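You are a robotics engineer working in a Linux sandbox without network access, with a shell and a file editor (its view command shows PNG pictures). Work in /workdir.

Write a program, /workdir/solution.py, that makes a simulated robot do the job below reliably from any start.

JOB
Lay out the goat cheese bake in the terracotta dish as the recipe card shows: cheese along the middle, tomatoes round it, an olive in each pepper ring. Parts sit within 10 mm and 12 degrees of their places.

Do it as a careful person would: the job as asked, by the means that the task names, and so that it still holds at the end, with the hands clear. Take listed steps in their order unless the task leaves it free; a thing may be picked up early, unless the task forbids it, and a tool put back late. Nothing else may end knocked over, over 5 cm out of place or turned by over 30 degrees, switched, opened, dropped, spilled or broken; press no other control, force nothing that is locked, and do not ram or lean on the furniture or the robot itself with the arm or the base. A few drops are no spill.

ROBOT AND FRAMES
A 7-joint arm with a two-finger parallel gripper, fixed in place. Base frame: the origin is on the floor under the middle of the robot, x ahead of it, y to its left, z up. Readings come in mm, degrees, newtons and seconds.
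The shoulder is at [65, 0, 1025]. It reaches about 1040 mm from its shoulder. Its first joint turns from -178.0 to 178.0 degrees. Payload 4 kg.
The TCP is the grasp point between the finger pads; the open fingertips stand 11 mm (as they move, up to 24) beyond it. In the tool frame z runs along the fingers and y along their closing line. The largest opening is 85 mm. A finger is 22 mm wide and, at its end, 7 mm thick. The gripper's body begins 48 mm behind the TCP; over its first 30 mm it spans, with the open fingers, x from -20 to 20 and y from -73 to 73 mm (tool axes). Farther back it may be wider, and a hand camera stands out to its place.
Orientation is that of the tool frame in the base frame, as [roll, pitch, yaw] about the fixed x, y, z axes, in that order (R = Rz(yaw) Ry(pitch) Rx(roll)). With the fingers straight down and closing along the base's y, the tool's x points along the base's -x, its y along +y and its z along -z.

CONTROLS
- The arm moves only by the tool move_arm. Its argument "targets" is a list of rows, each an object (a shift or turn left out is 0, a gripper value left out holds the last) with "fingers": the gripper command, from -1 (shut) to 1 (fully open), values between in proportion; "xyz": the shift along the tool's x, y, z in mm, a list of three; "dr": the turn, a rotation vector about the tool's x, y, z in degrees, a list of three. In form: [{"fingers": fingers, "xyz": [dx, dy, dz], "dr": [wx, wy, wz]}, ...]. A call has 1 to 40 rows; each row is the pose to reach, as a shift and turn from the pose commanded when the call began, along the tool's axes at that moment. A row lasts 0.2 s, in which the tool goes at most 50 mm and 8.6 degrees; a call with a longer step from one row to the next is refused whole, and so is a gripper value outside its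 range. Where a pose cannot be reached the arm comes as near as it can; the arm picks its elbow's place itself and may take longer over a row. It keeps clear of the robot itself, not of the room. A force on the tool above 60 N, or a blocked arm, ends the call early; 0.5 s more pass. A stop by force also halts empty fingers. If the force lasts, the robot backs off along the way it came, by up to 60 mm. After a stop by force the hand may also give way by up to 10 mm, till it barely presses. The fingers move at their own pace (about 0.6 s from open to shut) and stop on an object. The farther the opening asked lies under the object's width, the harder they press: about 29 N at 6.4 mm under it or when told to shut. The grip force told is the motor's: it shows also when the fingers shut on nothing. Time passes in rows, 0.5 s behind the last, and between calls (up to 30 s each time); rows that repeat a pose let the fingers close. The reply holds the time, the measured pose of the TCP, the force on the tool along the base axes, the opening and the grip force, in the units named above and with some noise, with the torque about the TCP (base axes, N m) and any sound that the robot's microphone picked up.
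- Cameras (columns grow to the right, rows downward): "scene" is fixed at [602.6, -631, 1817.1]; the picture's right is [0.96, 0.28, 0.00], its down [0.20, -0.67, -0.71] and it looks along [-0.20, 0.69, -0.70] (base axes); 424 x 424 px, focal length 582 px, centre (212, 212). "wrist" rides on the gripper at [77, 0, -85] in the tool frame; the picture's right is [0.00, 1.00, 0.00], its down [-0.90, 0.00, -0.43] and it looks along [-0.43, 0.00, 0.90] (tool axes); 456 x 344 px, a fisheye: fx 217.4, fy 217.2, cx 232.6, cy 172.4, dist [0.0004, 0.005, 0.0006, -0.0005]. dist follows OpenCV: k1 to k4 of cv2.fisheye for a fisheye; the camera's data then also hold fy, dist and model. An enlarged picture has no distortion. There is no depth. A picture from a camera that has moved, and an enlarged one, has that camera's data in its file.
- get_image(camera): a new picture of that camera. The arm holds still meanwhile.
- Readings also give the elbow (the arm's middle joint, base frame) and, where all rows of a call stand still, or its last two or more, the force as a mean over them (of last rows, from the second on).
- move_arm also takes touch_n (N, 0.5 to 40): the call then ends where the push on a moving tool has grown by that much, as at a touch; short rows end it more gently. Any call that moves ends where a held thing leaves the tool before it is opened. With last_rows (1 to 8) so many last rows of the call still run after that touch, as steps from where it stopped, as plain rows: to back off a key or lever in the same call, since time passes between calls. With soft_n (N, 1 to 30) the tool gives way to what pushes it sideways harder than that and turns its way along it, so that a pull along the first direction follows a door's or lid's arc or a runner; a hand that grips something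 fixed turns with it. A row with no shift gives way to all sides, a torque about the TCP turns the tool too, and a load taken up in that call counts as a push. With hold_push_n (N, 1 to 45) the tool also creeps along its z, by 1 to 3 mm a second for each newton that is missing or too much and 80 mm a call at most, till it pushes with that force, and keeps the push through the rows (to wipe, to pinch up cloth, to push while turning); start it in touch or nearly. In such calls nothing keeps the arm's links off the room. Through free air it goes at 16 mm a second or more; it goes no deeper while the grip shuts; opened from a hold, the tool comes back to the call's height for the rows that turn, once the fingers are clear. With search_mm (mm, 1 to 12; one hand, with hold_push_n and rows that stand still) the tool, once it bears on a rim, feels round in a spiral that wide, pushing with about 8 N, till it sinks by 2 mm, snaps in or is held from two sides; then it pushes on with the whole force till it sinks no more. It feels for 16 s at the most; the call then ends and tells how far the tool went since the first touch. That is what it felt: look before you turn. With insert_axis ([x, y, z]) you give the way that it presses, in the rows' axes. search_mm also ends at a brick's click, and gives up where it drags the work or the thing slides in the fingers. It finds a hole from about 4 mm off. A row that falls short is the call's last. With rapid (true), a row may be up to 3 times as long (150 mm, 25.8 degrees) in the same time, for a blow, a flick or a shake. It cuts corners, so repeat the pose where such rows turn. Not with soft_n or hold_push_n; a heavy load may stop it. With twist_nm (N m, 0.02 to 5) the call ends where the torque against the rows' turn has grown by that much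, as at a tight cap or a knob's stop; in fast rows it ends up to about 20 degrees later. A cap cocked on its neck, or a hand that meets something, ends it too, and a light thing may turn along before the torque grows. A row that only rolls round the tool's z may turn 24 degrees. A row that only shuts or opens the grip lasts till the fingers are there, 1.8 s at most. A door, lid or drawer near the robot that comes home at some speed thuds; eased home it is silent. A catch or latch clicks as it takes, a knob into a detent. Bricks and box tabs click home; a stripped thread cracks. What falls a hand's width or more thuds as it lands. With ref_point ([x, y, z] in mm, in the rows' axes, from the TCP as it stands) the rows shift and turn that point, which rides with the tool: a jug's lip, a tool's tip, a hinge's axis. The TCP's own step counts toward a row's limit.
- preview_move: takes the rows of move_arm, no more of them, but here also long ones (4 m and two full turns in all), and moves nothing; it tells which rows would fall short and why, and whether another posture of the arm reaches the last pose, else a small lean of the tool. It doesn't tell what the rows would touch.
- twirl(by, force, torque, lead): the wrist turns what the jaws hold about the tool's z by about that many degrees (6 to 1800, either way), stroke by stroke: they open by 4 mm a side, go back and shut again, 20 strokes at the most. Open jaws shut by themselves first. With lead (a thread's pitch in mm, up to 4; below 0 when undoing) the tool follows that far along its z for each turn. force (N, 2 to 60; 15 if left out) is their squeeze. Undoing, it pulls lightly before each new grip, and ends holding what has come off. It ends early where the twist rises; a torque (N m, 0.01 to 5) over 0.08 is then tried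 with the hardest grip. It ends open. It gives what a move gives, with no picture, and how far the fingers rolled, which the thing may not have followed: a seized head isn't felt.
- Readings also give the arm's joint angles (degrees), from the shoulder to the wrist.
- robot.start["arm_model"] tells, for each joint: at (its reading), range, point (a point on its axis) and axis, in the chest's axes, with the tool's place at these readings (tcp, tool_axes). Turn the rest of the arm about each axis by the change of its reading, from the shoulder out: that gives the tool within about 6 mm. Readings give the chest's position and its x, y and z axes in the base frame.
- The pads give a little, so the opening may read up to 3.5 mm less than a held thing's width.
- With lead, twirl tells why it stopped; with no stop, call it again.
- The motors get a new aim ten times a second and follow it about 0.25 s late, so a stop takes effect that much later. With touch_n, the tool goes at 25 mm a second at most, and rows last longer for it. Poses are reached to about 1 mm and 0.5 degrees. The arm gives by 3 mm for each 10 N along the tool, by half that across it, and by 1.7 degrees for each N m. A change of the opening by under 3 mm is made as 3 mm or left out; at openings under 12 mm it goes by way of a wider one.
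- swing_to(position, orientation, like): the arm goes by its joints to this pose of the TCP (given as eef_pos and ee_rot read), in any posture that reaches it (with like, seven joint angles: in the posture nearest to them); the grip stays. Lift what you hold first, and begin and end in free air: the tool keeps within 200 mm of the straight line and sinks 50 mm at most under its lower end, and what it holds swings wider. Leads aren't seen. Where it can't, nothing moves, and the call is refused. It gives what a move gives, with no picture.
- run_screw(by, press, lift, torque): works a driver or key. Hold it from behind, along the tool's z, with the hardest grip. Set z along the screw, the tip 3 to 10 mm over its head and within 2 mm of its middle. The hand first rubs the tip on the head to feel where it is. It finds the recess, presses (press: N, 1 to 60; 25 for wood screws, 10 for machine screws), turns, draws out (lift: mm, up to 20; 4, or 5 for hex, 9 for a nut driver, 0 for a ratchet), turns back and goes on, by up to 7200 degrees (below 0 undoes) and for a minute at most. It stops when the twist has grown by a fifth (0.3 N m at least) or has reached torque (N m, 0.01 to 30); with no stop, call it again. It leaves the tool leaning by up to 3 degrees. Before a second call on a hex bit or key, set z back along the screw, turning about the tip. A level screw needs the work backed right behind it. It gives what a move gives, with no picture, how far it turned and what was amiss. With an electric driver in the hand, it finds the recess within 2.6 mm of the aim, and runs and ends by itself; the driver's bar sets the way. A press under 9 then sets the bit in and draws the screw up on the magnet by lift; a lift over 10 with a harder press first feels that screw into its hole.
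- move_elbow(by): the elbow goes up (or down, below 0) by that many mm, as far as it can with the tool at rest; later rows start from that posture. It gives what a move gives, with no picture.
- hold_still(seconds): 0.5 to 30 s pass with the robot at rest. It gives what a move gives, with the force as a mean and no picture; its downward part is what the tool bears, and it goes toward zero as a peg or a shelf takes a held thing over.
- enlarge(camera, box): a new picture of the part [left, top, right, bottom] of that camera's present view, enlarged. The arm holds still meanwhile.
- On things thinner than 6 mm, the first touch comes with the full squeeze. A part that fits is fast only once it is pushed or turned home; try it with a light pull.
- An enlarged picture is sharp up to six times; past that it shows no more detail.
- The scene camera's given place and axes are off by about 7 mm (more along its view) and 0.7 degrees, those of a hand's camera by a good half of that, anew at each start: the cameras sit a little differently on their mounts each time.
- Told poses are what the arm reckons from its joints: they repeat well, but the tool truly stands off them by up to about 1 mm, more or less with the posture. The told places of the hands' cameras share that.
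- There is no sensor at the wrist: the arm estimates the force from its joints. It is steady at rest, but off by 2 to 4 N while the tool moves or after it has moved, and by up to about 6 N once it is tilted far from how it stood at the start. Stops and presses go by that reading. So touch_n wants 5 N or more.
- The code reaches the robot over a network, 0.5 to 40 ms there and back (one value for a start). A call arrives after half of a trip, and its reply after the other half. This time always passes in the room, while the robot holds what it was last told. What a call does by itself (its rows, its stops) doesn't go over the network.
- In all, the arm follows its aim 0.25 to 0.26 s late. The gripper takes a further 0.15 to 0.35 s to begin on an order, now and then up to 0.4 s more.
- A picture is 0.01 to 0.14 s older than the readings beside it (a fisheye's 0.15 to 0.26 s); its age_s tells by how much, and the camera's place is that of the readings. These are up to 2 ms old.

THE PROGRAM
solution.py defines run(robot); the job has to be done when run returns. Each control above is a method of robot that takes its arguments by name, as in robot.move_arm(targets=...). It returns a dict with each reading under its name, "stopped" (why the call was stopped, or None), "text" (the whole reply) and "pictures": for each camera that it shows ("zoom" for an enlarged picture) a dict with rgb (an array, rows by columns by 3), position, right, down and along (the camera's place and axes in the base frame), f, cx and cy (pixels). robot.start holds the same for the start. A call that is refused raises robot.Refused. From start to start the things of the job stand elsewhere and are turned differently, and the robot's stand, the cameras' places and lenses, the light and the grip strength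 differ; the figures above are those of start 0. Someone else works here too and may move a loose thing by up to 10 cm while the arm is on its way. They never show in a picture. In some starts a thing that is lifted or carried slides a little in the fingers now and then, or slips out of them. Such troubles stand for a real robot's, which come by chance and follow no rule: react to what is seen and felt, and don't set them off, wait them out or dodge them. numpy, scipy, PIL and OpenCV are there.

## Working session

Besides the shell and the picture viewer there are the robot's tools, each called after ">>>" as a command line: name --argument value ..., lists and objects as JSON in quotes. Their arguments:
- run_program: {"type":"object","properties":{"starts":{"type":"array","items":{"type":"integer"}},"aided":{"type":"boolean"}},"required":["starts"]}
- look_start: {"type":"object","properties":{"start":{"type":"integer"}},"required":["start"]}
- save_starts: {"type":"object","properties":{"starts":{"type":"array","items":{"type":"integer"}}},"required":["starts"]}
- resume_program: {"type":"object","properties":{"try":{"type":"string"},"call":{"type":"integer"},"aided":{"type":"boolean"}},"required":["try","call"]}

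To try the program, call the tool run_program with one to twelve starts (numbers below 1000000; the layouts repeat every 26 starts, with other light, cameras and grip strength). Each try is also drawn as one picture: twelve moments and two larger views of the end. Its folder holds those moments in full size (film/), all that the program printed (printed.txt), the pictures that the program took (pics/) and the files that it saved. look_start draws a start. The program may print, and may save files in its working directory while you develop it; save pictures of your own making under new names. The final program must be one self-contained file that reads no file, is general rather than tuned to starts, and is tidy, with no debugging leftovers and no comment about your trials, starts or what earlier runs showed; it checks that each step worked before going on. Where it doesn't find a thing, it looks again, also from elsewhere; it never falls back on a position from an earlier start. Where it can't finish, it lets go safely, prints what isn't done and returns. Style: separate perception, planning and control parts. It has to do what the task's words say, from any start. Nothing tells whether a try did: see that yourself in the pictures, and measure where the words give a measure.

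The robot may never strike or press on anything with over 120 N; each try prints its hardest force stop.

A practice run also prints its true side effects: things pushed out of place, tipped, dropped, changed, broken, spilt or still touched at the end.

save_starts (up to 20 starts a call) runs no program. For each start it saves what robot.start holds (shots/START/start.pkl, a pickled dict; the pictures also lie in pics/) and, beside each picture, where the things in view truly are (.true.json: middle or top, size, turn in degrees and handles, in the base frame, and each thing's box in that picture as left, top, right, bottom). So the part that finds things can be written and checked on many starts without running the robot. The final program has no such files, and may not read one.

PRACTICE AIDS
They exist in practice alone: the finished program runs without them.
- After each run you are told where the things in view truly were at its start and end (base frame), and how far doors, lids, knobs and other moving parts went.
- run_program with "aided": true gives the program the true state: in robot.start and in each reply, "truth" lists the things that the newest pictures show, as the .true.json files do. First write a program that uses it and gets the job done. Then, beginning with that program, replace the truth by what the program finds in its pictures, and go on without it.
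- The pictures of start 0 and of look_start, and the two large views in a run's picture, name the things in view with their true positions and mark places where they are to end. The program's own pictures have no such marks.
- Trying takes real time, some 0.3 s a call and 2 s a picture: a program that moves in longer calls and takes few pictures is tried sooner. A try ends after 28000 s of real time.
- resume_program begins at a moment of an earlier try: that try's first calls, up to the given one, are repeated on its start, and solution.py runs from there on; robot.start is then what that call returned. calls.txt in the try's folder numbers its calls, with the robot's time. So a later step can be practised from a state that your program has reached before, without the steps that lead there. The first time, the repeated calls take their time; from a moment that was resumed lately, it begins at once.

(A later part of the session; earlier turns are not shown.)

```bash
cd /workdir; cat src/d_planning.py
```

```text
# ======================================================================================
# Planning
# ======================================================================================

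@dataclass(frozen=True)
class Place:
    """Where the recipe wants a part, in the dish's frame, and the place that it lies on."""
    kind: str
    x: float
    y: float
    yaw: float = 0.0
    on: "Place" = None

    @property
    def frame(self):
        floor = CHEESE_TOP_Z if self.on else SAUCE_Z
        return Frame.level(self.x, self.y, floor - TABLE_Z + SIZE[self.kind][2] / 2, self.yaw)

    @property
    def stack(self):
        """This place and those under it."""
        return [self] + (self.on.stack if self.on else [])

    def error(self, frame):
        """How far a part with this frame in the dish is off: in mm and in degrees."""
        twist = 0 if self.kind in ROUND else wrap(frame.yaw - self.yaw, 180)
        return np.linalg.norm(frame.origin - self.frame.origin), max(abs(twist), frame.tilt)

    def __str__(self):
        return f"{self.kind} at ({self.x:.0f}, {self.y:.0f}) in the dish"


def recipe():
    """The card's steps in their order: cheese, tomatoes on either side, rings, olives."""
    cheeses = [Place(CHEESE, x, 0) for x in (-60, 0, 60)]
    tomatoes = [Place(TOMATO, x, side * y, side * yaw) for side in (1, -1)
                for x, y, yaw in ((-74, 51, 16.5), (74, 51, -16.5), (0, 61, 0))]
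    rings = [Place(RING, cheese.x, 0, on=cheese) for cheese in cheeses]
    olives = [Place(OLIVE, ring.x, 0, on=ring) for ring in rings]
    return cheeses + tomatoes + rings + olives


class Trouble(Exception):
    """A step did not work out."""


WRIST_BACK = 309.5
LEAST_STRETCH, MOST_STRETCH, MOST_TWIST = 280.0, 722.0, 138.0
WIDE_OPEN = 85.0
APPROACH = 55.0
CARRY_Z = RIM_Z + 20
VIEW_DISTANCE = {CHEESE: 240.0, TOMATO: 240.0, RING: 240.0, OLIVE: 175.0}
BERTH = {CHEESE: 2.0, RING: 0.0}  # extra room that the fingers leave beside a round part
FINGERS_DOWN = np.diag([1.0, -1.0, -1.0])


def pointing(yaw, lean):
    """Tool axes: fingers down at this yaw, then leaned by this rotation vector."""
    return turn(lean) @ turn(UP * yaw) @ FINGERS_DOWN


def yaw_and_lean(axes):
    lean = tilt_to(-axes[:, 2])
    return bearing(turn(-lean) @ axes[:, 0]), lean


def wrist(tool):
    """The wrist as seen from the shoulder."""
    return tool.outer([0, 0, -WRIST_BACK]) - SHOULDER


def twist(tool):
    """About how far the last joint is turned for this pose."""
    return wrap(yaw_and_lean(tool.axes)[0] - bearing(wrist(tool)))


def reach_margin(tool):
    stretch = np.linalg.norm(wrist(tool))
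    return min(stretch - LEAST_STRETCH, MOST_STRETCH - stretch)


def backed(tool, distance):
    return tool.shifted(-distance * tool.axes[:, 2])


@cache
def hand_points(opening):
    """Points on the fingers, the gripper's body and the camera, in the tool frame."""
    tip = fingertip(opening)
    fingers = [(x, side * (opening / 2 + share * finger_thickness(behind)), tip - behind)
               for behind, x, side, share in grid([0, 2.5, 5, 7, 9, 14, 20, 27, 35, 50],
                                                  [-11, -5.5, 0, 5.5, 11], [-1, 1], [0, 1])]
    return np.r_[fingers, grid([-20, 20], np.linspace(-73, 73, 7), [-48, -78]),
                 grid([55, 110], [-30, 0, 30], [-65, -160]), 50 * SPOKES[::4] - 180 * UP]


@dataclass(frozen=True, eq=False)
class Surroundings:
    """What the hand has to keep clear of. `loose` parts are known only roughly; `shunned`
    are tool poses in which a grip has failed."""
    card: Frame
    dish: Frame = None
    board: Frame = None
    placed: tuple = ()
    loose: tuple = ()
    shunned: tuple = ()

    def card_room(self, tool):
        return card_distance(self.card, tool.outer(hand_points(WIDE_OPEN))).min()

    def room(self, points):
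        """The least distance of these points from anything. Heights are known well, so
        room above a flat top counts fourfold."""
        def above(level):
            return 4 * (points[:, 2] - level)

        rim = rim_distance(self.dish, points)
        wall = np.interp(points[:, 2], [SAUCE_Z, RIM_Z], [-10, -5]) - rim
        gaps = [above(TABLE_Z), card_distance(self.card, points) - 12,
                np.maximum.reduce([rim, points[:, 2] - RIM_Z, np.minimum(wall, above(SAUCE_Z))])]
        if self.board:
            gaps.append(np.maximum(board_distance(self.board, points) - 1, above(BOARD_Z)))
        for part in self.placed + self.loose:
            local, half = part.frame.inner(points), np.array(SIZE[part.kind]) / 2
            if part in self.loose:
                half = np.array([half[0], half[0], half[2] + 4])
            if part.kind in ROUND:
                gap = np.maximum(np.hypot(*local.T[:2]) - half[0] - BERTH[part.kind],
                                 4 * (local[:, 2] - half[2]))
            else:
                radii = np.linalg.norm(local / half, 2.3, axis=1)
                gap = np.linalg.norm(local, axis=1) * (1 - 1 / radii)
            gaps.append(np.maximum(gap, -2) if part in self.loose else gap)
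        return np.min(gaps)

    def failures(self, tool):
        """How often a grip much like this one has failed."""
        return sum(np.linalg.norm(tool.origin - other.origin) < 4
                   and abs(tool.axes[:, 1] @ other.axes[:, 1]) > 0.95 for other in self.shunned)


@dataclass(frozen=True, eq=False)
class Grip:
    """A way to hold a part: the tool's frame in the part's frame, and the width held."""
    tool: Frame
    width: float
    cost: float


@dataclass(frozen=True, eq=False)
class Transfer:
    """A plan for one part: where and how wide the hand takes it and where it lets go."""
    part: Part = None
    grip: Grip = None
    pick: Frame = None
    put: Frame = None
    opening: float = 0.0
    cost: float = np.inf

    @property
    def result(self):
        return Part(self.part.kind, self.put @ self.grip.tool.inverse())

    @property
    def is_nudge(self):
        move = self.pick.inverse() @ self.put
        return np.linalg.norm(move.origin) < 14 and np.linalg.norm(turn_vector(move.axes)) < 35


# The choices for a grip, each with its cost: the closing line's angle to the part's long
# axis, the fingertips' height above its underside, and its place across the pads.
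HOLDS = {CHEESE: ({90: 0}, {5: 0, 9: 1, 13: 3}, {0: 0}),
         RING: ({90: 0}, {2: 0, 4: 1.5, 6: 4}, {0: 0}),
         TOMATO: ({90: 0, 270: 0}, {7: 0.5, 9: 0, 11: 1.5}, {0: 0}),
         OLIVE: ({90: 0}, {5.5: 0}, {0: 0, -5: 1.5, 5: 1.5})}
# By how much the closing line may slope on an oblong part, each with its cost.
ROLLS = {TOMATO: {0: 0, -10: 1, 10: 1, -20: 8, 20: 8},
         OLIVE: {0: 0, -10: 5, 10: 5, -20: 10, 20: 10}}
# Grips that free an olive from a tight spot, but may turn it.
SKEW_ANGLES = {angle: abs(angle - 90) / 15 for angle in range(0, 180, 15)}
# By how much the fingers may stand wider than a part as they come down, each with its cost.
GAPS = {kind: {16: 0, 8: 1.5} for kind in SIZE} | {TOMATO: {16: 0, 8: 1.5, 4: 6}}
RELEASE_GAP = 2.0
LEAST_ROOM = -4.0
DETOUR_COST = 6.0


@cache
def grips(kind, skew):
    """The ways to hold a part, the cheapest first."""
    length, breadth, height = SIZE[kind]
    angles, heights, sides = HOLDS[kind]
    angles = SKEW_ANGLES if skew and kind == OLIVE else angles
    rolls, pitches = ROLLS.get(kind, {0: 0}), range(-32, 33, 8)
    least_depth, firm_depth = (3.5, 7.5) if kind == TOMATO else (-2.5, 2.0)
    found = []
    for angle, tips, aside, roll, pitch in product(angles, heights, sides, rolls, pitches):
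        axes = turn(UP * (angle + 90)) @ FINGERS_DOWN @ turn([roll, 0, 0]) @ turn([0, pitch, 0])
        beyond_middle = (height / 2 - tips - 11 * abs(axes[2, 0])) / abs(axes[2, 2])
        if beyond_middle < least_depth:
            continue
        width = np.linalg.norm(heading(angle) * [length, breadth, 0])
        if kind not in ROUND:
            width *= np.sqrt(1 - (min(0, beyond_middle) / (height / 2)) ** 2)
        cost = angles[angle] + heights[tips] + sides[aside]
        cost += rolls[roll] + abs(pitch) / 8 + max(0, firm_depth - beyond_middle)
        tool = Frame(axes @ [aside, 0, beyond_middle - fingertip(width)], axes)
        found.append(Grip(tool, width, cost))
    return sorted(found, key=lambda grip: grip.cost)


def edge_grips(kind):
    """The ways to hold a round part that stands on its edge: across its whole width."""
    width = SIZE[kind][0]
    turns = [FINGERS_DOWN @ turn([0, pitch, 0]) for pitch in (70, -70, 90, -90, 50, -50)]
    return [Grip(Frame(axes @ [0, 0, 10 - fingertip(width)], axes), width, 0) for axes in turns]


def best_pose(kind, frame, grip, gap, around):
    """The cost and the best tool pose for this grip on a part in this frame, with the
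    fingers opening by a gap."""
    hand = np.r_[hand_points(grip.width), hand_points(grip.width + gap)]
    best = np.inf, None
    for yaw in range(0, 360, SYMMETRY[kind]):
        tool = frame @ Frame.level(0, 0, 0, yaw) @ grip.tool
        raised = tool.shifted(UP * (CARRY_Z - TABLE_Z))
        margin = min(reach_margin(pose) for pose in (tool, raised, backed(tool, APPROACH)))
        if margin < 0 or abs(twist(tool)) > MOST_TWIST:
            continue
        cost = (twist(tool) / 110) ** 2 + tool.tilt / 20 + max(0, 20 - margin) / 20
        cost += 8 * around.failures(tool)
        if cost < best[0]:
            room = around.room(tool.outer(hand))
            cost += max(0, 6 - room) ** 2 / 3 if room > LEAST_ROOM else np.inf
            best = min(best, (cost, tool), key=itemgetter(0))
    return best


def plan_transfer(part, goals, around, skew=False):
    """The best way to take a part to one of the goals: pairs of a frame and a cost.
    The plan's cost is infinite if there is no way."""
    plan = Transfer()
    for grip in edge_grips(part.kind) if part.on_edge else grips(part.kind, skew):
        for gap, extra in GAPS[part.kind].items():
            if grip.cost + extra >= plan.cost:
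                break
            pick_cost, pick = best_pose(part.kind, part.frame, grip, gap, around)
            for goal, goal_cost in goals:
                cost = grip.cost + extra + pick_cost + goal_cost
                if cost < plan.cost:
                    put_cost, put = best_pose(part.kind, goal, grip, RELEASE_GAP, around)
                    if cost + put_cost < plan.cost:
                        plan = Transfer(part, grip, pick, put, grip.width + gap, cost + put_cost)
    return plan


def resting_frames(part, spots):
    """The frames in which a part may be let go on these spots. One that stands on its edge
    is let go at a slant, from which it falls flat."""
    if part.on_edge:
        turns = [turn(45 * heading(side)) for side in range(0, 360, 45)]
    else:
        turns = [turn(UP * yaw) for yaw in range(0, SYMMETRY[part.kind], 45)]
    return [Frame(spot - UP * Part(part.kind, Frame(0 * UP, axes)).foot, axes)
            for spot in spots for axes in turns]


def plan_parking(part, spots, around):
    """The best way to lay a part on one of these free spots."""
    stops = [(stop, 0) for stop in resting_frames(part, spots)]
    return plan_transfer(part, stops, around, skew=True)


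def plan_detour(part, spots, goals, around):
    """The best way to lay a part on one of these free spots, so turned that it can be
    taken anew from there to a goal. The plan's cost covers both legs."""
    stops = [(stop, DETOUR_COST + plan_transfer(Part(part.kind, stop), goals, around).cost)
             for stop in resting_frames(part, spots)]
    return plan_transfer(part, sorted(stops, key=itemgetter(1)), around, skew=True)


def plan_view(seat, eye, target, around, turned=0, leaned=0, baseline=0):
    """Tool poses that put the camera, which sits at `seat` on the tool, at `eye` and a
    baseline to the side of it, with the target in view. The tool is twisted and leaned
    outward about as asked; a place out of reach is drawn in."""
    outward = heading(bearing(eye - SHOULDER))
    inward = outward * np.sign(450 - spacing(eye, SHOULDER))
    options = grid(np.arange(0, 400, 20), np.arange(-120, 121, 20), np.arange(-18, 25, 6), [1, -1])
    costs = np.abs(options[:, :3] - [0, turned, leaned]) @ [1 / 2, 1 / 15, 1 / 4]
    for pull, yaw, lean, side in options[np.argsort(costs, kind="stable")]:
        axes = pointing(bearing(outward) + yaw, np.cross(outward, UP) * lean)
        first = Frame(eye + pull * inward - axes @ seat.origin, axes)
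        poses = first, first.shifted(side * baseline * axes[:, 1])
        sights = [unit((tool @ seat).inner(target)) for tool in poses]
        if (all(reach_margin(tool) > 0 and abs(twist(tool)) < MOST_TWIST for tool in poses)
                and all(-0.5 < sight[1] < 0.1 and sight[2] > 0.8 for sight in sights)
                and all(tool.outer(hand_points(WIDE_OPEN))[:, 2].min() > CARRY_Z for tool in poses)
                and all(around.card_room(tool) > 30 for tool in poses)):
            return poses
    raise Trouble("no place to look from")


def straight_path(start, goal, step, turn_step=6.0):
    """Poses on the straight line from start to goal, a step apart at most."""
    move = start.inverse() @ goal
    rotation = turn_vector(move.axes)
    count = int(max(np.linalg.norm(move.origin) / step, np.linalg.norm(rotation) / turn_step)) + 1
    return [start @ Frame(share * move.origin, turn(share * rotation))
            for share in np.arange(1, count + 1) / count]


def plan_path(start, start_twist, goal, around, step):
    """Poses from start to goal, a step apart at most. The way bends where a straight one
    would leave the arm's reach or come near the card."""
    (yaw, lean), (goal_yaw, goal_lean) = yaw_and_lean(start.axes), yaw_and_lean(goal.axes)
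    swing = (bearing(wrist(goal)) + twist(goal)) - (bearing(wrist(start)) + start_twist)
    swing += wrap(goal_yaw - yaw - swing)
    distance = np.linalg.norm(goal.origin - start.origin)
    angle = abs(swing) + np.linalg.norm(goal_lean - lean)
    count = int(1.3 * max(distance / step, angle / 7.5)) + 1
    shares = np.arange(1, count + 1) / count
    shares -= 0.2 * np.sin(2 * np.pi * shares) / (2 * np.pi)

    def path(bend):
        for share in shares:
            point = start.origin + share * (goal.origin - start.origin)
            pull = np.clip(450 - spacing(point, SHOULDER), -distance / 4, distance / 4)
            point = point + heading(bearing(point - SHOULDER)) * pull * bend * np.sin(np.pi * share)
            yield Frame(point, pointing(yaw + share * swing, lean + share * (goal_lean - lean)))

    def shortfall(poses):
        return max(max(0, -5 - reach_margin(pose), 25 - around.card_room(pose)) for pose in poses)

    poses = min((list(path(bend)) for bend in (0, 0.25, 0.5, 0.75, 1)), key=shortfall)
    legs = pairwise([start, *poses])
    return [pose for leg in legs for pose in straight_path(*leg, 1.15 * step, 8)]
```

```bash
cd /workdir; cat src/e_control.py
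```

```text
# ======================================================================================
# Control
# ======================================================================================

class Arm:
    """Moves the arm and the fingers, and checks that they did as asked."""
    HOLDING_FORCE = 1.0
    SQUEEZE = {CHEESE: 3.0, RING: 4.6, TOMATO: 6.6, OLIVE: 4.2}  # closing past the width, mm

    def __init__(self, robot):
        self.robot, self.reading = robot, robot.start
        self.aimed_opening = WIDE_OPEN

    @property
    def pose(self):
        return Frame(np.array(self.reading["eef_pos"], float),
                     Rotation.from_euler("xyz", self.reading["ee_rot"], degrees=True).as_matrix())

    @property
    def opening(self):
        return self.reading["opening"]

    @property
    def holding(self):
        return self.reading["gripper_force"] > self.HOLDING_FORCE

    @property
    def jolted(self):
        """Whether the last move ended early only because the held part gave a little."""
        return self.holding and "left the tool" in (self.reading["stopped"] or "")

    def command(self, control, **arguments):
        try:
            self.reading = control(**arguments)
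        except self.robot.Refused as refusal:
            raise Trouble(f"the robot refused: {refusal}") from refusal

    def follow(self, poses, **guard):
        """Pass through the poses. Returns why the arm stopped early, or None."""
        aimed = self.pose
        poses = list(poses)
        while poses:
            batch, poses = poses[:20], poses[20:]
            steps = [aimed.inverse() @ pose for pose in batch + batch[-1:] * (0 if poses else 2)]
            self.command(self.robot.move_arm, targets=[
                {"xyz": step.origin.tolist(), "dr": turn_vector(step.axes).tolist(),
                 "fingers": self.aimed_opening / 42.5 - 1} for step in steps], **guard)
            if self.reading["stopped"]:
                return self.reading["stopped"]
            aimed = batch[-1]
        return None

    def slide(self, goal, step=30.0, **guard):
        """Go straight to a pose near by. Returns why the arm stopped early, or None."""
        for _ in range(4):
            stop = self.follow(straight_path(self.pose, goal, step), **guard)
            if not self.jolted:
                break
        return stop

    def rise(self, height):
        if self.pose.origin[2] < height - 2:
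            self.slide(self.pose.shifted(UP * (height - self.pose.origin[2])))

    def head_for(self, goal, around, step):
        last_joint = self.reading["joint angles"][6]
        now = last_joint + wrap(twist(self.pose) - last_joint)
        stop = self.follow(plan_path(self.pose, now, goal, around, step))
        if stop and not self.jolted:
            raise Trouble(f"stopped on the way: {stop}")

    def travel(self, goal, around, step=40.0):
        """Go to a pose through free air, never lower than the lower end."""
        for _ in range(5):
            self.head_for(goal, around, step)
            self.turn_shoulder_back(around)
            self.raise_elbow()
            miss = self.pose.inverse() @ goal
            if np.linalg.norm(miss.origin) < 5 and np.linalg.norm(turn_vector(miss.axes)) < 2:
                return
        raise Trouble("the arm did not get there")

    def turn_shoulder_back(self, around):
        """When the elbow passes over the shoulder, the first joint may spin half round and
        would then soon meet its end. Swing it back, high above everything."""
        side = bearing(wrist(self.pose))
        elbow_ahead = (np.array(self.reading["elbow"]) - SHOULDER) @ heading(side)
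        if elbow_ahead < 80 or self.reading["joint angles"][1] > 0:
            return
        self.rise(CARRY_Z + 100)
        aloft = Frame(SHOULDER + 430 * heading(side) + 75 * UP, pointing(side, 0 * UP))
        self.head_for(aloft, around, 30)
        if self.pose.origin[2] > SHOULDER[2] + 50:
            with suppress(Trouble):
                self.command(self.robot.swing_to, position=self.reading["eef_pos"],
                             orientation=self.reading["ee_rot"],
                             like=[float(side), 20, 0, 90, 0, 75, 0])

    def raise_elbow(self):
        """Bring the elbow back up if it has swung aside, where the arm is less exact."""
        line = unit(wrist(self.pose))
        elbow = np.array(self.reading["elbow"]) - SHOULDER
        elbow -= line * (elbow @ line)
        highest = np.linalg.norm(elbow) * np.hypot(*line[:2])
        if elbow[2] < 0.94 * highest:
            self.command(self.robot.move_elbow, by=float(highest - elbow[2]))

    def feel_to(self, goal, step):
        """Go straight to a pose, stopping at a touch. Returns how far short it ended."""
        self.slide(goal, step, touch_n=7)
        return np.linalg.norm(goal.origin - self.pose.origin)

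    def open_to(self, opening):
        """Set the fingers and wait till they have come to rest."""
        self.aimed_opening = float(np.clip(opening, 0, WIDE_OPEN))
        self.follow([self.pose])
        self.command(self.robot.hold_still, seconds=0.5)

    def grip(self, kind, width):
        """Close in one stroke on a part of about this width, firmly but not so as to bruise
        it. Returns whether the fingers stopped on it."""
        self.open_to(width - self.SQUEEZE[kind])
        return self.holding and self.opening < width + 3

    def release(self):
        """Open just enough to free what is held, and draw the fingers back from it."""
        for _ in range(3):
            self.open_to(self.opening + RELEASE_GAP + 2.5)
            if not self.holding:
                break
        self.slide(backed(self.pose, 40), 15)


class Camera:
    """Takes pictures with the wrist camera."""

    def __init__(self, arm):
        self.arm = arm
        self.plain = View.of(arm.robot.start["pictures"]["wrist"])
        self.seat = arm.pose.inverse() @ self.plain.eye
        self.mount = Frame.level(0, 0, 0, 0)

    def view(self, reply, name):
        as_told = View.of(reply["pictures"][name], self.arm.pose, self.arm.opening)
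        return as_told.remounted(self.mount)

    def look(self):
        return self.view(self.arm.robot.get_image(camera="wrist"), "wrist")

    def zoom(self, target, radius):
        """An enlarged picture of what lies within a radius of the target."""
        now = replace(self.plain, eye=self.arm.pose @ self.seat)
        size = np.array(now.tones.shape[1::-1])
        angle = np.arctan(radius / np.linalg.norm(target - now.eye.origin))
        half = min(size.min() // 2 - 1, int(now.picture["f"] * angle))
        middle = np.clip(now.project(target), half, size - half).astype(int)
        box = np.r_[middle - half, middle + half].tolist()
        return self.view(self.arm.robot.enlarge(camera="wrist", box=box), "zoom")
```

```bash
cd /workdir; cat src/f_job.py
```

```text
# ======================================================================================
# The job
# ======================================================================================

class Cook:
    """Finds the things, then fills the recipe's places one by one, checking each."""
    FAINT_FIT, SURE_FIT = 0.35, 0.45
    GOOD, FAIR, TOLERABLE = (6.5, 7.5), (8.0, 9.0), (10.0, 12.0)  # mm and degrees off a place
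    TRIES = 20
    AWKWARD = {CHEESE: 16, TOMATO: 28, RING: 16, OLIVE: 16}  # costs that call for a second grip
    OLIVE_TWIST = 3.0  # an olive is a little skew, and turns back by this as it is handled
    # For each turn of the hand, where the camera stands over the dish to see its rim.
    RIM_VIEWS = {-100: (40, 70, 300), -40: (60, -80, 380), 0: (10, 0, 240),
                 40: (60, 80, 380), 100: (40, -70, 300)}

    def __init__(self, robot):
        self.robot, self.arm = robot, Arm(robot)
        self.camera = Camera(self.arm)
        self.card = self.dish = self.board = self.wood = None
        self.loose = {kind: [] for kind in SIZE}  # parts still to take, as roughly seen
        self.placed = {}  # for each filled place, its part in the dish's frame
        self.vacated = []  # parts as they lay flat before they were taken
        self.shunned = []  # tool poses in which a grip failed
        self.setbacks = []  # points where loose parts gave trouble
        self.surveys = 0
        self.places = recipe()
        self.tries = dict.fromkeys(self.places, 0)

    def lying_at(self, place):
        return replace(self.placed[place], frame=self.dish @ self.placed[place].frame)

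    def note(self, place, part):
        self.placed[place] = replace(part, frame=self.dish.inverse() @ part.frame)

    def around(self, loose=(), without=()):
        """The surroundings, leaving out the parts at some places."""
        placed = tuple(self.lying_at(place) for place in self.placed if place not in without)
        return Surroundings(self.card, self.dish, self.board,
                            placed, tuple(loose), tuple(self.shunned))

    def pile(self, place):
        """The filled ones of this place and those on it, in the order to empty them in."""
        pile = [other for other in self.places if other in self.placed and place in other.stack]
        return sorted(pile, key=lambda other: other.kind == CHEESE)

    def in_dish(self, point):
        return rim_distance(self.dish, point) < 0

    def go(self, pose, opening=WIDE_OPEN):
        """Take the empty hand to a pose."""
        self.arm.rise(min(pose.origin[2], CARRY_Z + 50))
        self.arm.aimed_opening = opening
        self.arm.travel(pose, self.around())

    def go_to_view(self, eye, target, **how):
        """Take the camera to a viewpoint. Returns the pose for a second view beside it."""
        first, second = plan_view(self.camera.seat, eye, target, self.around(), **how)
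        with suppress(Trouble):  # a view is of use even if the arm stops short
            self.go(first)
        return second

    def overview(self, spot):
        spot = spot * [1, 1, 0] + TABLE_Z * UP
        self.go_to_view(spot + 450 * UP, spot, leaned=20)
        return self.camera.look()

    def find(self, views, kind, centre, reach):
        """Parts of a kind that are not yet in their places."""
        taken = [part.centre for part in self.around().placed if part.kind == kind]
        found = find_parts(views, kind, centre, reach, self.card, self.wood, self.dish)
        return [part for part in found
                if all(spacing(part.centre, other) > 0.6 * SIZE[kind][1] + 8 for other in taken)]

    def remember(self, part, score):
        """Put a part on the list of loose ones; the highest score is taken first."""
        self.forget(part)
        self.loose[part.kind].append(replace(part, score=score))

    def forget(self, part):
        self.loose[part.kind] = [other for other in self.loose[part.kind]
                                 if spacing(other.centre, part.centre) > SIZE[part.kind][1] * 0.8]

    # ---- getting the bearings ----

    def prepare(self):
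        self.search_card()
        self.arm.rise(1075)
        self.search_dish()
        self.calibrate()
        self.survey()

    def search_card(self):
        reply = self.robot.start
        for _ in range(3):
            self.card = find_card(View.of(reply["pictures"]["scene"]))
            if self.card:
                return
            reply = self.robot.get_image(camera="scene")
        raise Trouble("the recipe card was not found")

    def search_dish(self):
        """Look for the dish in front of the card, then farther afield."""
        for back, across in ((-250, 0), (-280, 150), (-280, -150), (-380, 0),
                             (-250, 350), (-250, -350)):
            spot = self.card.outer([back, across, 0])
            view = self.overview(spot)
            self.wood = wood_tone(view, self.card) if self.wood is None else self.wood
            dish = find_dish(view, spot, self.card, self.wood)
            if dish:
                return self.set_dish(dish)
        raise Trouble("the dish was not found")

    def set_dish(self, dish):
        """Of the dish's two ends, +x stays the same one: at first the right or far one."""
        wanted = self.dish.yaw if self.dish else self.card.yaw - 55
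        self.dish = Frame.level(*dish.origin, wanted + wrap(dish.yaw - wanted, 180))

    def calibrate(self):
        """Look at the dish's rim from all round, to learn how the camera truly sits."""
        for _ in range(3):
            middle, views = self.dish.origin + (RIM_Z - TABLE_Z) * UP, []
            for turned, eye in self.RIM_VIEWS.items():
                offset = turn(UP * (bearing(middle - SHOULDER) + turned)) @ eye
                self.go_to_view(middle + offset, middle, turned=turned)
                views.append(self.camera.zoom(middle, 200))
            mount, dish, support = measure_mount(views, self.dish)
            if support > self.SURE_FIT:
                self.camera.mount = self.camera.mount @ mount
                return self.set_dish(dish)
            self.search_dish()
        raise Trouble("the dish's rim could not be measured")

    def survey(self):
        """Look over the table for the board and the parts, each time from other places."""
        middle = self.card.inner(self.dish.origin)[1]
        back, shift = ((-250, 0), (-380, -100), (-130, 100))[self.surveys % 3]
        self.surveys += 1
        views = [self.overview(self.card.outer([back, middle + across + shift, 0]))
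                 for across in (330, 0, -220, -440)]
        board = find_board(views, self.dish.origin, self.card, self.wood)
        self.board = measure_board(views, board) if board else self.board
        self.loose = {kind: self.find(views, kind, self.dish.origin, 760) for kind in SIZE}

    # ---- looking closely ----

    def levels(self, part):
        """The heights of the surfaces that a part may rest on where it is."""
        if self.in_dish(part.centre):
            return [SAUCE_Z, CHEESE_TOP_Z]
        floor = TRAY_Z if part.kind == TOMATO else TABLE_Z
        if self.board is None:
            return [floor, BOARD_Z]
        edge = board_distance(self.board, part.centre)
        if edge < -6:
            return [BOARD_Z]
        return [floor, BOARD_Z] if edge < SIZE[part.kind][0] / 2 + 8 else [floor]

    def measure(self, views, guess, place=None):
        """Fit a part. One that is near its place lies level there."""
        if place:
            home = Part(place.kind, self.dish @ place.frame)
            level = replace(guess, frame=Frame.level(*guess.centre[:2], home.centre[2], 0))
            part = measure_part(views, level, [home.foot], [0])
            if part.score > self.SURE_FIT and spacing(part.centre, home.centre) < 10:
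                return part
        low, high = (SAUCE_Z, RIM_Z) if self.in_dish(guess.centre) else (TABLE_Z, BOARD_Z + 6)
        rises = np.arange(low - 3, high + 4, 3) + SIZE[guess.kind][2] / 2 - guess.centre[2]
        return measure_part(views, guess, self.levels(guess), rises)

    def spot(self, view, guess):
        """Find a loose part again in a new view; it may have been moved."""
        near = self.find([view], guess.kind, guess.centre, 150)
        if not near:
            raise Trouble(f"no {guess.kind} lies where one was seen")
        return likeliest(near, guess.centre)

    def inspect(self, guess, attempt, place=None):
        """Measure the part at a place or the loose one near a guess, at each attempt from
        other sides. Returns it and its loose neighbours."""
        distance, radius = VIEW_DISTANCE[guess.kind], SIZE[guess.kind][0] / 2 + 25
        for _ in range(3):
            aside = self.go_to_view(guess.centre + distance * UP, guess.centre,
                                    turned=(0, 70, -70)[attempt % 3], baseline=0.42 * distance)
            wide = self.camera.look()
            before, guess = guess, guess if place else self.spot(wide, guess)
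            if spacing(guess.centre, before.centre) < 15:
                break
        views = [self.camera.zoom(guess.centre, radius)]
        self.go(aside)
        views.append(self.camera.zoom(guess.centre, radius))
        part = self.measure(views, guess, place)
        if part.score < (self.SURE_FIT if attempt < 3 else self.FAINT_FIT):
            raise Trouble(f"the {guess.kind} could not be made out")
        neighbours = [other for kind in SIZE for other in self.find([wide], kind, part.centre, 130)
                      if other.score > SURE_LIKENESS[kind] and apart(part, other)]
        return part, neighbours

    def setbacks_with(self, part):
        return sum(spacing(point, part.centre) < 25 for point in self.setbacks)

    def credible(self, part):
        return part.score > SURE_LIKENESS[part.kind] and self.setbacks_with(part) < 4

    def is_stray(self, part):
        return self.credible(part) and self.in_dish(part.centre)

    def locate(self, kind):
        """Measure a loose part of this kind: a stray in the dish if there is one, else the
        likeliest, sparing those that gave trouble."""
        if not any(map(self.credible, self.loose[kind])):
            self.survey()
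            self.check_dish()
        if not self.loose[kind]:
            raise Trouble(f"no {kind} was found")
        guess = max(self.loose[kind], key=lambda part: (
            self.is_stray(part), self.credible(part), part.score - self.setbacks_with(part) / 2))
        self.forget(guess)
        try:
            # From the side, something tall may look like a part: see it from high above first.
            doubtful = guess.score < SURE_LIKENESS[kind] + 0.08 and not self.in_dish(guess.centre)
            seen = self.spot(self.overview(guess.centre), guess) if doubtful else guess
            part, neighbours = self.inspect(seen, self.setbacks_with(guess))
        except Trouble:
            self.setbacks.append(guess.centre)
            raise
        self.forget(part)
        return part, neighbours

    def verify(self, place):
        """Measure the part at a place from near by. If it is not there, it counts as loose."""
        known = self.lying_at(place)
        for attempt in range(2):
            with suppress(Trouble):
                part, neighbours = self.inspect(known, attempt, place)
                self.note(place, part)
                return part, neighbours
        del self.placed[place]
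        self.remember(known, 2)
        raise Trouble(f"the {place} is not there")

    def view_dish(self):
        """Measure the dish again, wherever it now stands. Returns a view of all of it and
        two closer ones of its inside."""
        for _ in range(3):
            middle = self.dish.origin + 30 * UP
            aside = self.go_to_view(middle + 270 * UP, middle, leaned=6, baseline=100)
            whole = self.camera.zoom(middle, 200)
            dish, support = measure_dish([whole], self.dish)
            shift = spacing(dish.origin, self.dish.origin)
            if support > self.SURE_FIT and shift < 10:
                if shift > 1.5 or abs(wrap(dish.yaw - self.dish.yaw)) > 1:
                    self.set_dish(dish)
                first = self.camera.zoom(middle, 120)
                self.go(aside)
                return [whole, first, self.camera.zoom(middle, 120)]
            self.search_dish()
        raise Trouble("the dish could not be made out")

    def follow_up(self, views, place):
        """The part at a place as these views of the whole dish show it. The score 0 means
        that they do not show it well, which calls for a closer look."""
        known = self.lying_at(place)
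        part = recheck_part(views, known)
        seen = part.score > self.FAINT_FIT
        unmoved = seen and spacing(part.centre, known.centre) < 2.5
        if place.kind == OLIVE:  # too small to be measured from here
            return known if unmoved else replace(known, score=0)
        if place.kind == CHEESE and len(self.pile(place)) > 1:
            return rested(part, [SAUCE_Z]) if seen else known  # its ring hides most of it
        if unmoved and 0 < 0.8 * known.score < part.score:
            return rested(part, self.levels(part))
        part = self.measure(views, known, place)
        return part if part.score > self.FAINT_FIT else replace(known, score=0)

    def check_dish(self):
        """Check every part that was put in the dish, and look for strays."""
        views = self.view_dish()
        for place in self.placed:
            self.note(place, self.follow_up(views[1:], place))
        for kind in SIZE:
            for part in self.find(views, kind, self.dish.origin, 180):
                if self.in_dish(part.centre):
                    self.remember(part, 1.5 if part.score > SURE_LIKENESS[kind] else part.score)

    # ---- moving a part ----

    def goals(self, place):
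        """The frames in which a part fills this place, each with a cost."""
        frame = self.dish @ place.frame
        if place.kind == OLIVE:  # the fingers do not fit into the ring, so it is let go just above
            over_ring = (self.lying_at(place.on).centre - frame.origin) * [1, 1, 0]
            frame = frame.shifted(over_ring) @ Frame.level(0, 0, 0, self.OLIVE_TWIST)
            return [(frame.shifted(UP * drop), drop / 2) for drop in (0, 3, 5.7, 8, 11)]
        if place.kind == TOMATO:  # a little farther out, a finger has room beside the cheese
            outward = frame.axes[:, 1] * np.sign(place.y)
            return [(frame.shifted(outward * shift) @ Frame.level(0, 0, 0, yaw),
                     shift / 3 + yaw / 6) for yaw in (0, 180) for shift in (0, 1.5, 3)]
        return [(frame, 0)]

    def free_spots(self, part):
        """A few points near a part where another of its sort lay flat before."""
        loose = [other for parts in self.loose.values() for other in parts]
        spots = [other.underside for other in self.vacated
                 if (other.kind == TOMATO) == (part.kind == TOMATO)]
        spots = [spot for spot in spots if rim_distance(self.dish, spot) > 40
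                 and all(spacing(spot, other.centre) > 60 for other in loose)
                 and (self.board is None or abs(board_distance(self.board, spot)) > 25)]
        if (part.kind == TOMATO or part.on_edge) and not self.in_dish(part.centre):
            spots.append(part.underside)
        return sorted(spots, key=lambda spot: spacing(spot, part.centre))[:4]

    def pick(self, plan):
        arm, part = self.arm, plan.part
        hover = backed(plan.pick, APPROACH)
        self.go(hover.shifted(UP * max(0, CARRY_Z + 25 - hover.origin[2])), plan.opening)
        arm.slide(hover)
        again = recheck_part([self.camera.zoom(part.centre, SIZE[part.kind][0] / 2 + 22)], part)
        if again.score < 0.3 or spacing(again.centre, part.centre) > 3.5:
            raise Trouble(f"the {part.kind} has moved")
        if arm.feel_to(plan.pick, 5) > 2.5 or not arm.grip(part.kind, plan.grip.width):
            self.shunned.append(plan.pick)
            raise Trouble(f"the fingers did not get hold of the {part.kind}")

    def carry(self, plan, goal):
        """Lift the held part and bring it above a pose."""
        arm = self.arm

        def above(pose):
            foot = Part(plan.part.kind, pose @ plan.grip.tool.inverse()).foot
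            return pose.shifted(UP * max(8, CARRY_Z - foot))

        start = arm.pose
        if arm.slide(start.shifted(UP * 8), 4) or arm.slide(above(start), 20) or not arm.holding:
            raise Trouble(f"the {plan.part.kind} slipped out")
        arm.travel(above(goal), self.around(), step=30)
        if not arm.holding:
            raise Trouble(f"the {plan.part.kind} slipped out")

    def set_down(self, plan, goal):
        if self.arm.feel_to(goal.shifted(UP * 0.3), 4) > 14 and self.arm.holding:
            raise Trouble(f"something is in the way of the {plan.part.kind}")
        self.arm.release()

    def transfer(self, plan):
        self.pick(plan)
        if plan.is_nudge:
            self.arm.slide(self.arm.pose.shifted(UP * 1.5))
            self.arm.feel_to(plan.put.shifted(UP * 1.5), 2)
        else:
            self.carry(plan, plan.put)
            if self.in_dish(plan.put.origin) and not dish_stands(self.camera.look(), self.dish):
                raise Trouble("the dish has moved")
        self.set_down(plan, plan.put)

    def recover(self, plan):
        """After a setback: lay a part that is still held back where it was and free the
        hand. Returns the part as it should now lie, roughly."""
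        arm, part = self.arm, plan.part
        if arm.holding and spacing(arm.pose.origin, plan.pick.origin) > 5:
            with suppress(Trouble):
                self.carry(plan, plan.pick)
        if arm.holding:
            arm.feel_to(arm.pose.shifted(UP * (plan.pick.origin[2] - arm.pose.origin[2])), 4)
        under_hand = arm.pose.outer(plan.grip.tool.inverse().origin)
        arm.release()
        if spacing(under_hand, part.centre) < 40:
            return part
        return replace(part, frame=Frame.level(*under_hand[:2], part.centre[2], 0))

    def lose(self, part, place):
        """Note where a part was left that did not get where it should."""
        home = place and (self.dish @ place.frame).origin
        if place and spacing(part.centre, home) < 22:
            roughly = Frame.level(*part.centre[:2], home[2], part.frame.yaw)
            self.note(place, Part(part.kind, roughly))
        else:
            self.remember(part, 1.5)
            self.setbacks.append(part.centre)

    def carry_out(self, plan, place):
        """Move a part to or from a place, or a stray out of the dish if the place is None."""
        self.placed.pop(place, None)
        try:
            self.transfer(plan)
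        except Trouble:
            self.lose(self.recover(plan), place)
            raise
        if not self.in_dish(plan.result.centre):
            return self.remember(plan.result, 2)
        self.note(place, plan.result)
        if plan.part.frame.tilt < LEVEL and not self.in_dish(plan.part.centre):
            self.vacated.append(plan.part)

    def park(self, part, neighbours, place=None):
        """Lay a part from the dish, or one that stands on its edge, flat on the table."""
        plan = plan_parking(part, self.free_spots(part), self.around(neighbours, [place]))
        if plan.cost == np.inf:
            self.lose(part, place)
            raise Trouble(f"no room to lay the {part.kind} aside")
        self.carry_out(plan, place)

    def clear(self, place):
        """Empty a place and those on it, to be filled again in their order."""
        for other in self.pile(place):
            self.park(*self.verify(other), other)

    def obstacle(self, part, neighbours, own):
        """The place that is easiest to clear so that the fingers can get at a part, or None."""
        def parking_cost(thing, loose, without):
            around = self.around(loose, [own, *without])
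            return plan_parking(thing, self.free_spots(thing), around).cost

        easiest, least = None, np.inf
        for place in self.placed:
            pile = self.pile(place)
            if place == own or np.linalg.norm(self.lying_at(place).centre - part.centre) > 70:
                continue
            effort = 8 * len(pile) + parking_cost(part, neighbours, pile)
            if effort < least:
                effort += parking_cost(self.lying_at(pile[0]), [part, *neighbours], pile[:1])
            if effort < least:
                easiest, least = place, effort
        return easiest

    def bring(self, part, neighbours, place):
        """Take a part to its place; where that is awkward, to a better spot for a new grip."""
        if part.on_edge:
            return self.park(part, neighbours, place)
        goals, around = self.goals(place), self.around(neighbours, [place])
        plan = plan_transfer(part, goals, around)
        if plan.cost > self.AWKWARD[part.kind]:
            detour = plan_detour(part, self.free_spots(part), goals, around)
            plan = detour if detour.cost < plan.cost else plan
        if plan.cost < np.inf:
            return self.carry_out(plan, place)
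        if place not in self.placed:
            self.lose(part, place)
        obstacle = self.obstacle(part, neighbours, place)
        if obstacle is None:
            raise Trouble(f"no room or reach to move the {part.kind}")
        self.clear(obstacle)

    def fill(self, place):
        """Take the next step towards having a part lie well in this place."""
        if place in self.placed:
            part, neighbours = self.verify(place)
            if self.settled(place):
                return
        strays = [kind for kind in SIZE
                  if kind != place.kind and any(map(self.is_stray, self.loose[kind]))]
        if any(other != place for other in self.pile(place)):
            self.clear(place)
        elif place in self.placed:
            self.bring(part, neighbours, place)
        elif strays:
            self.park(*self.locate(strays[0]))
        else:
            self.bring(*self.locate(place.kind), place)
        self.check_dish()

    # ---- the whole job ----

    def within(self, place, limits):
        part = self.placed.get(place)
        return bool(part and part.score > 0 and np.all(np.less(place.error(part.frame), limits)))

    def settled(self, place):
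        """A part is set right readily while nothing is in the way, else only if need be."""
        later = self.places[self.places.index(place) + 1:]
        free = place.kind != OLIVE and not any(other in self.placed for other in later)
        return self.within(place, self.GOOD if free and self.tries[place] < 4 else self.FAIR)

    def next_place(self):
        for place in self.places:
            ready = place.on is None or place.on in self.placed
            if ready and not self.settled(place) and self.tries[place] < self.TRIES:
                return place
        return None

    def look_again(self, place):
        """After a setback: look for the missing part on the table, now and then in its very
        place, where it may have fallen, and see what has become of the dish."""
        if place not in self.placed and self.tries[place] % 2 == 0:
            self.survey()
        if place not in self.placed and self.tries[place] % 5 == 0:
            self.note(place, Part(place.kind, self.dish @ place.frame))
        self.check_dish()

    def work(self):
        self.prepare()
        while place := self.next_place():
            self.tries[place] += 1
            try:
                self.fill(place)
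            except Trouble as trouble:
                print(f"Trying again: {trouble}.")
                with suppress(Trouble):
                    self.look_again(place)

    def withdraw(self):
        """Leave the hand empty and well above the table."""
        if self.arm.holding:
            self.arm.feel_to(self.arm.pose.shifted(UP * (BOARD_Z - self.arm.pose.origin[2])), 4)
            self.arm.release()
        self.arm.rise(CARRY_Z + 100)

    def undone(self):
        return [place for place in self.places if not self.within(place, self.TOLERABLE)]


def run(robot):
    cook = Cook(robot)
    try:
        cook.work()
    except (Trouble, robot.Refused) as trouble:
        print(f"Stopped: {trouble}.")
    cook.withdraw()
    undone = cook.undone()
    print("Not done: " + "; ".join(map(str, undone)) if undone else "The bake is laid out.")
```

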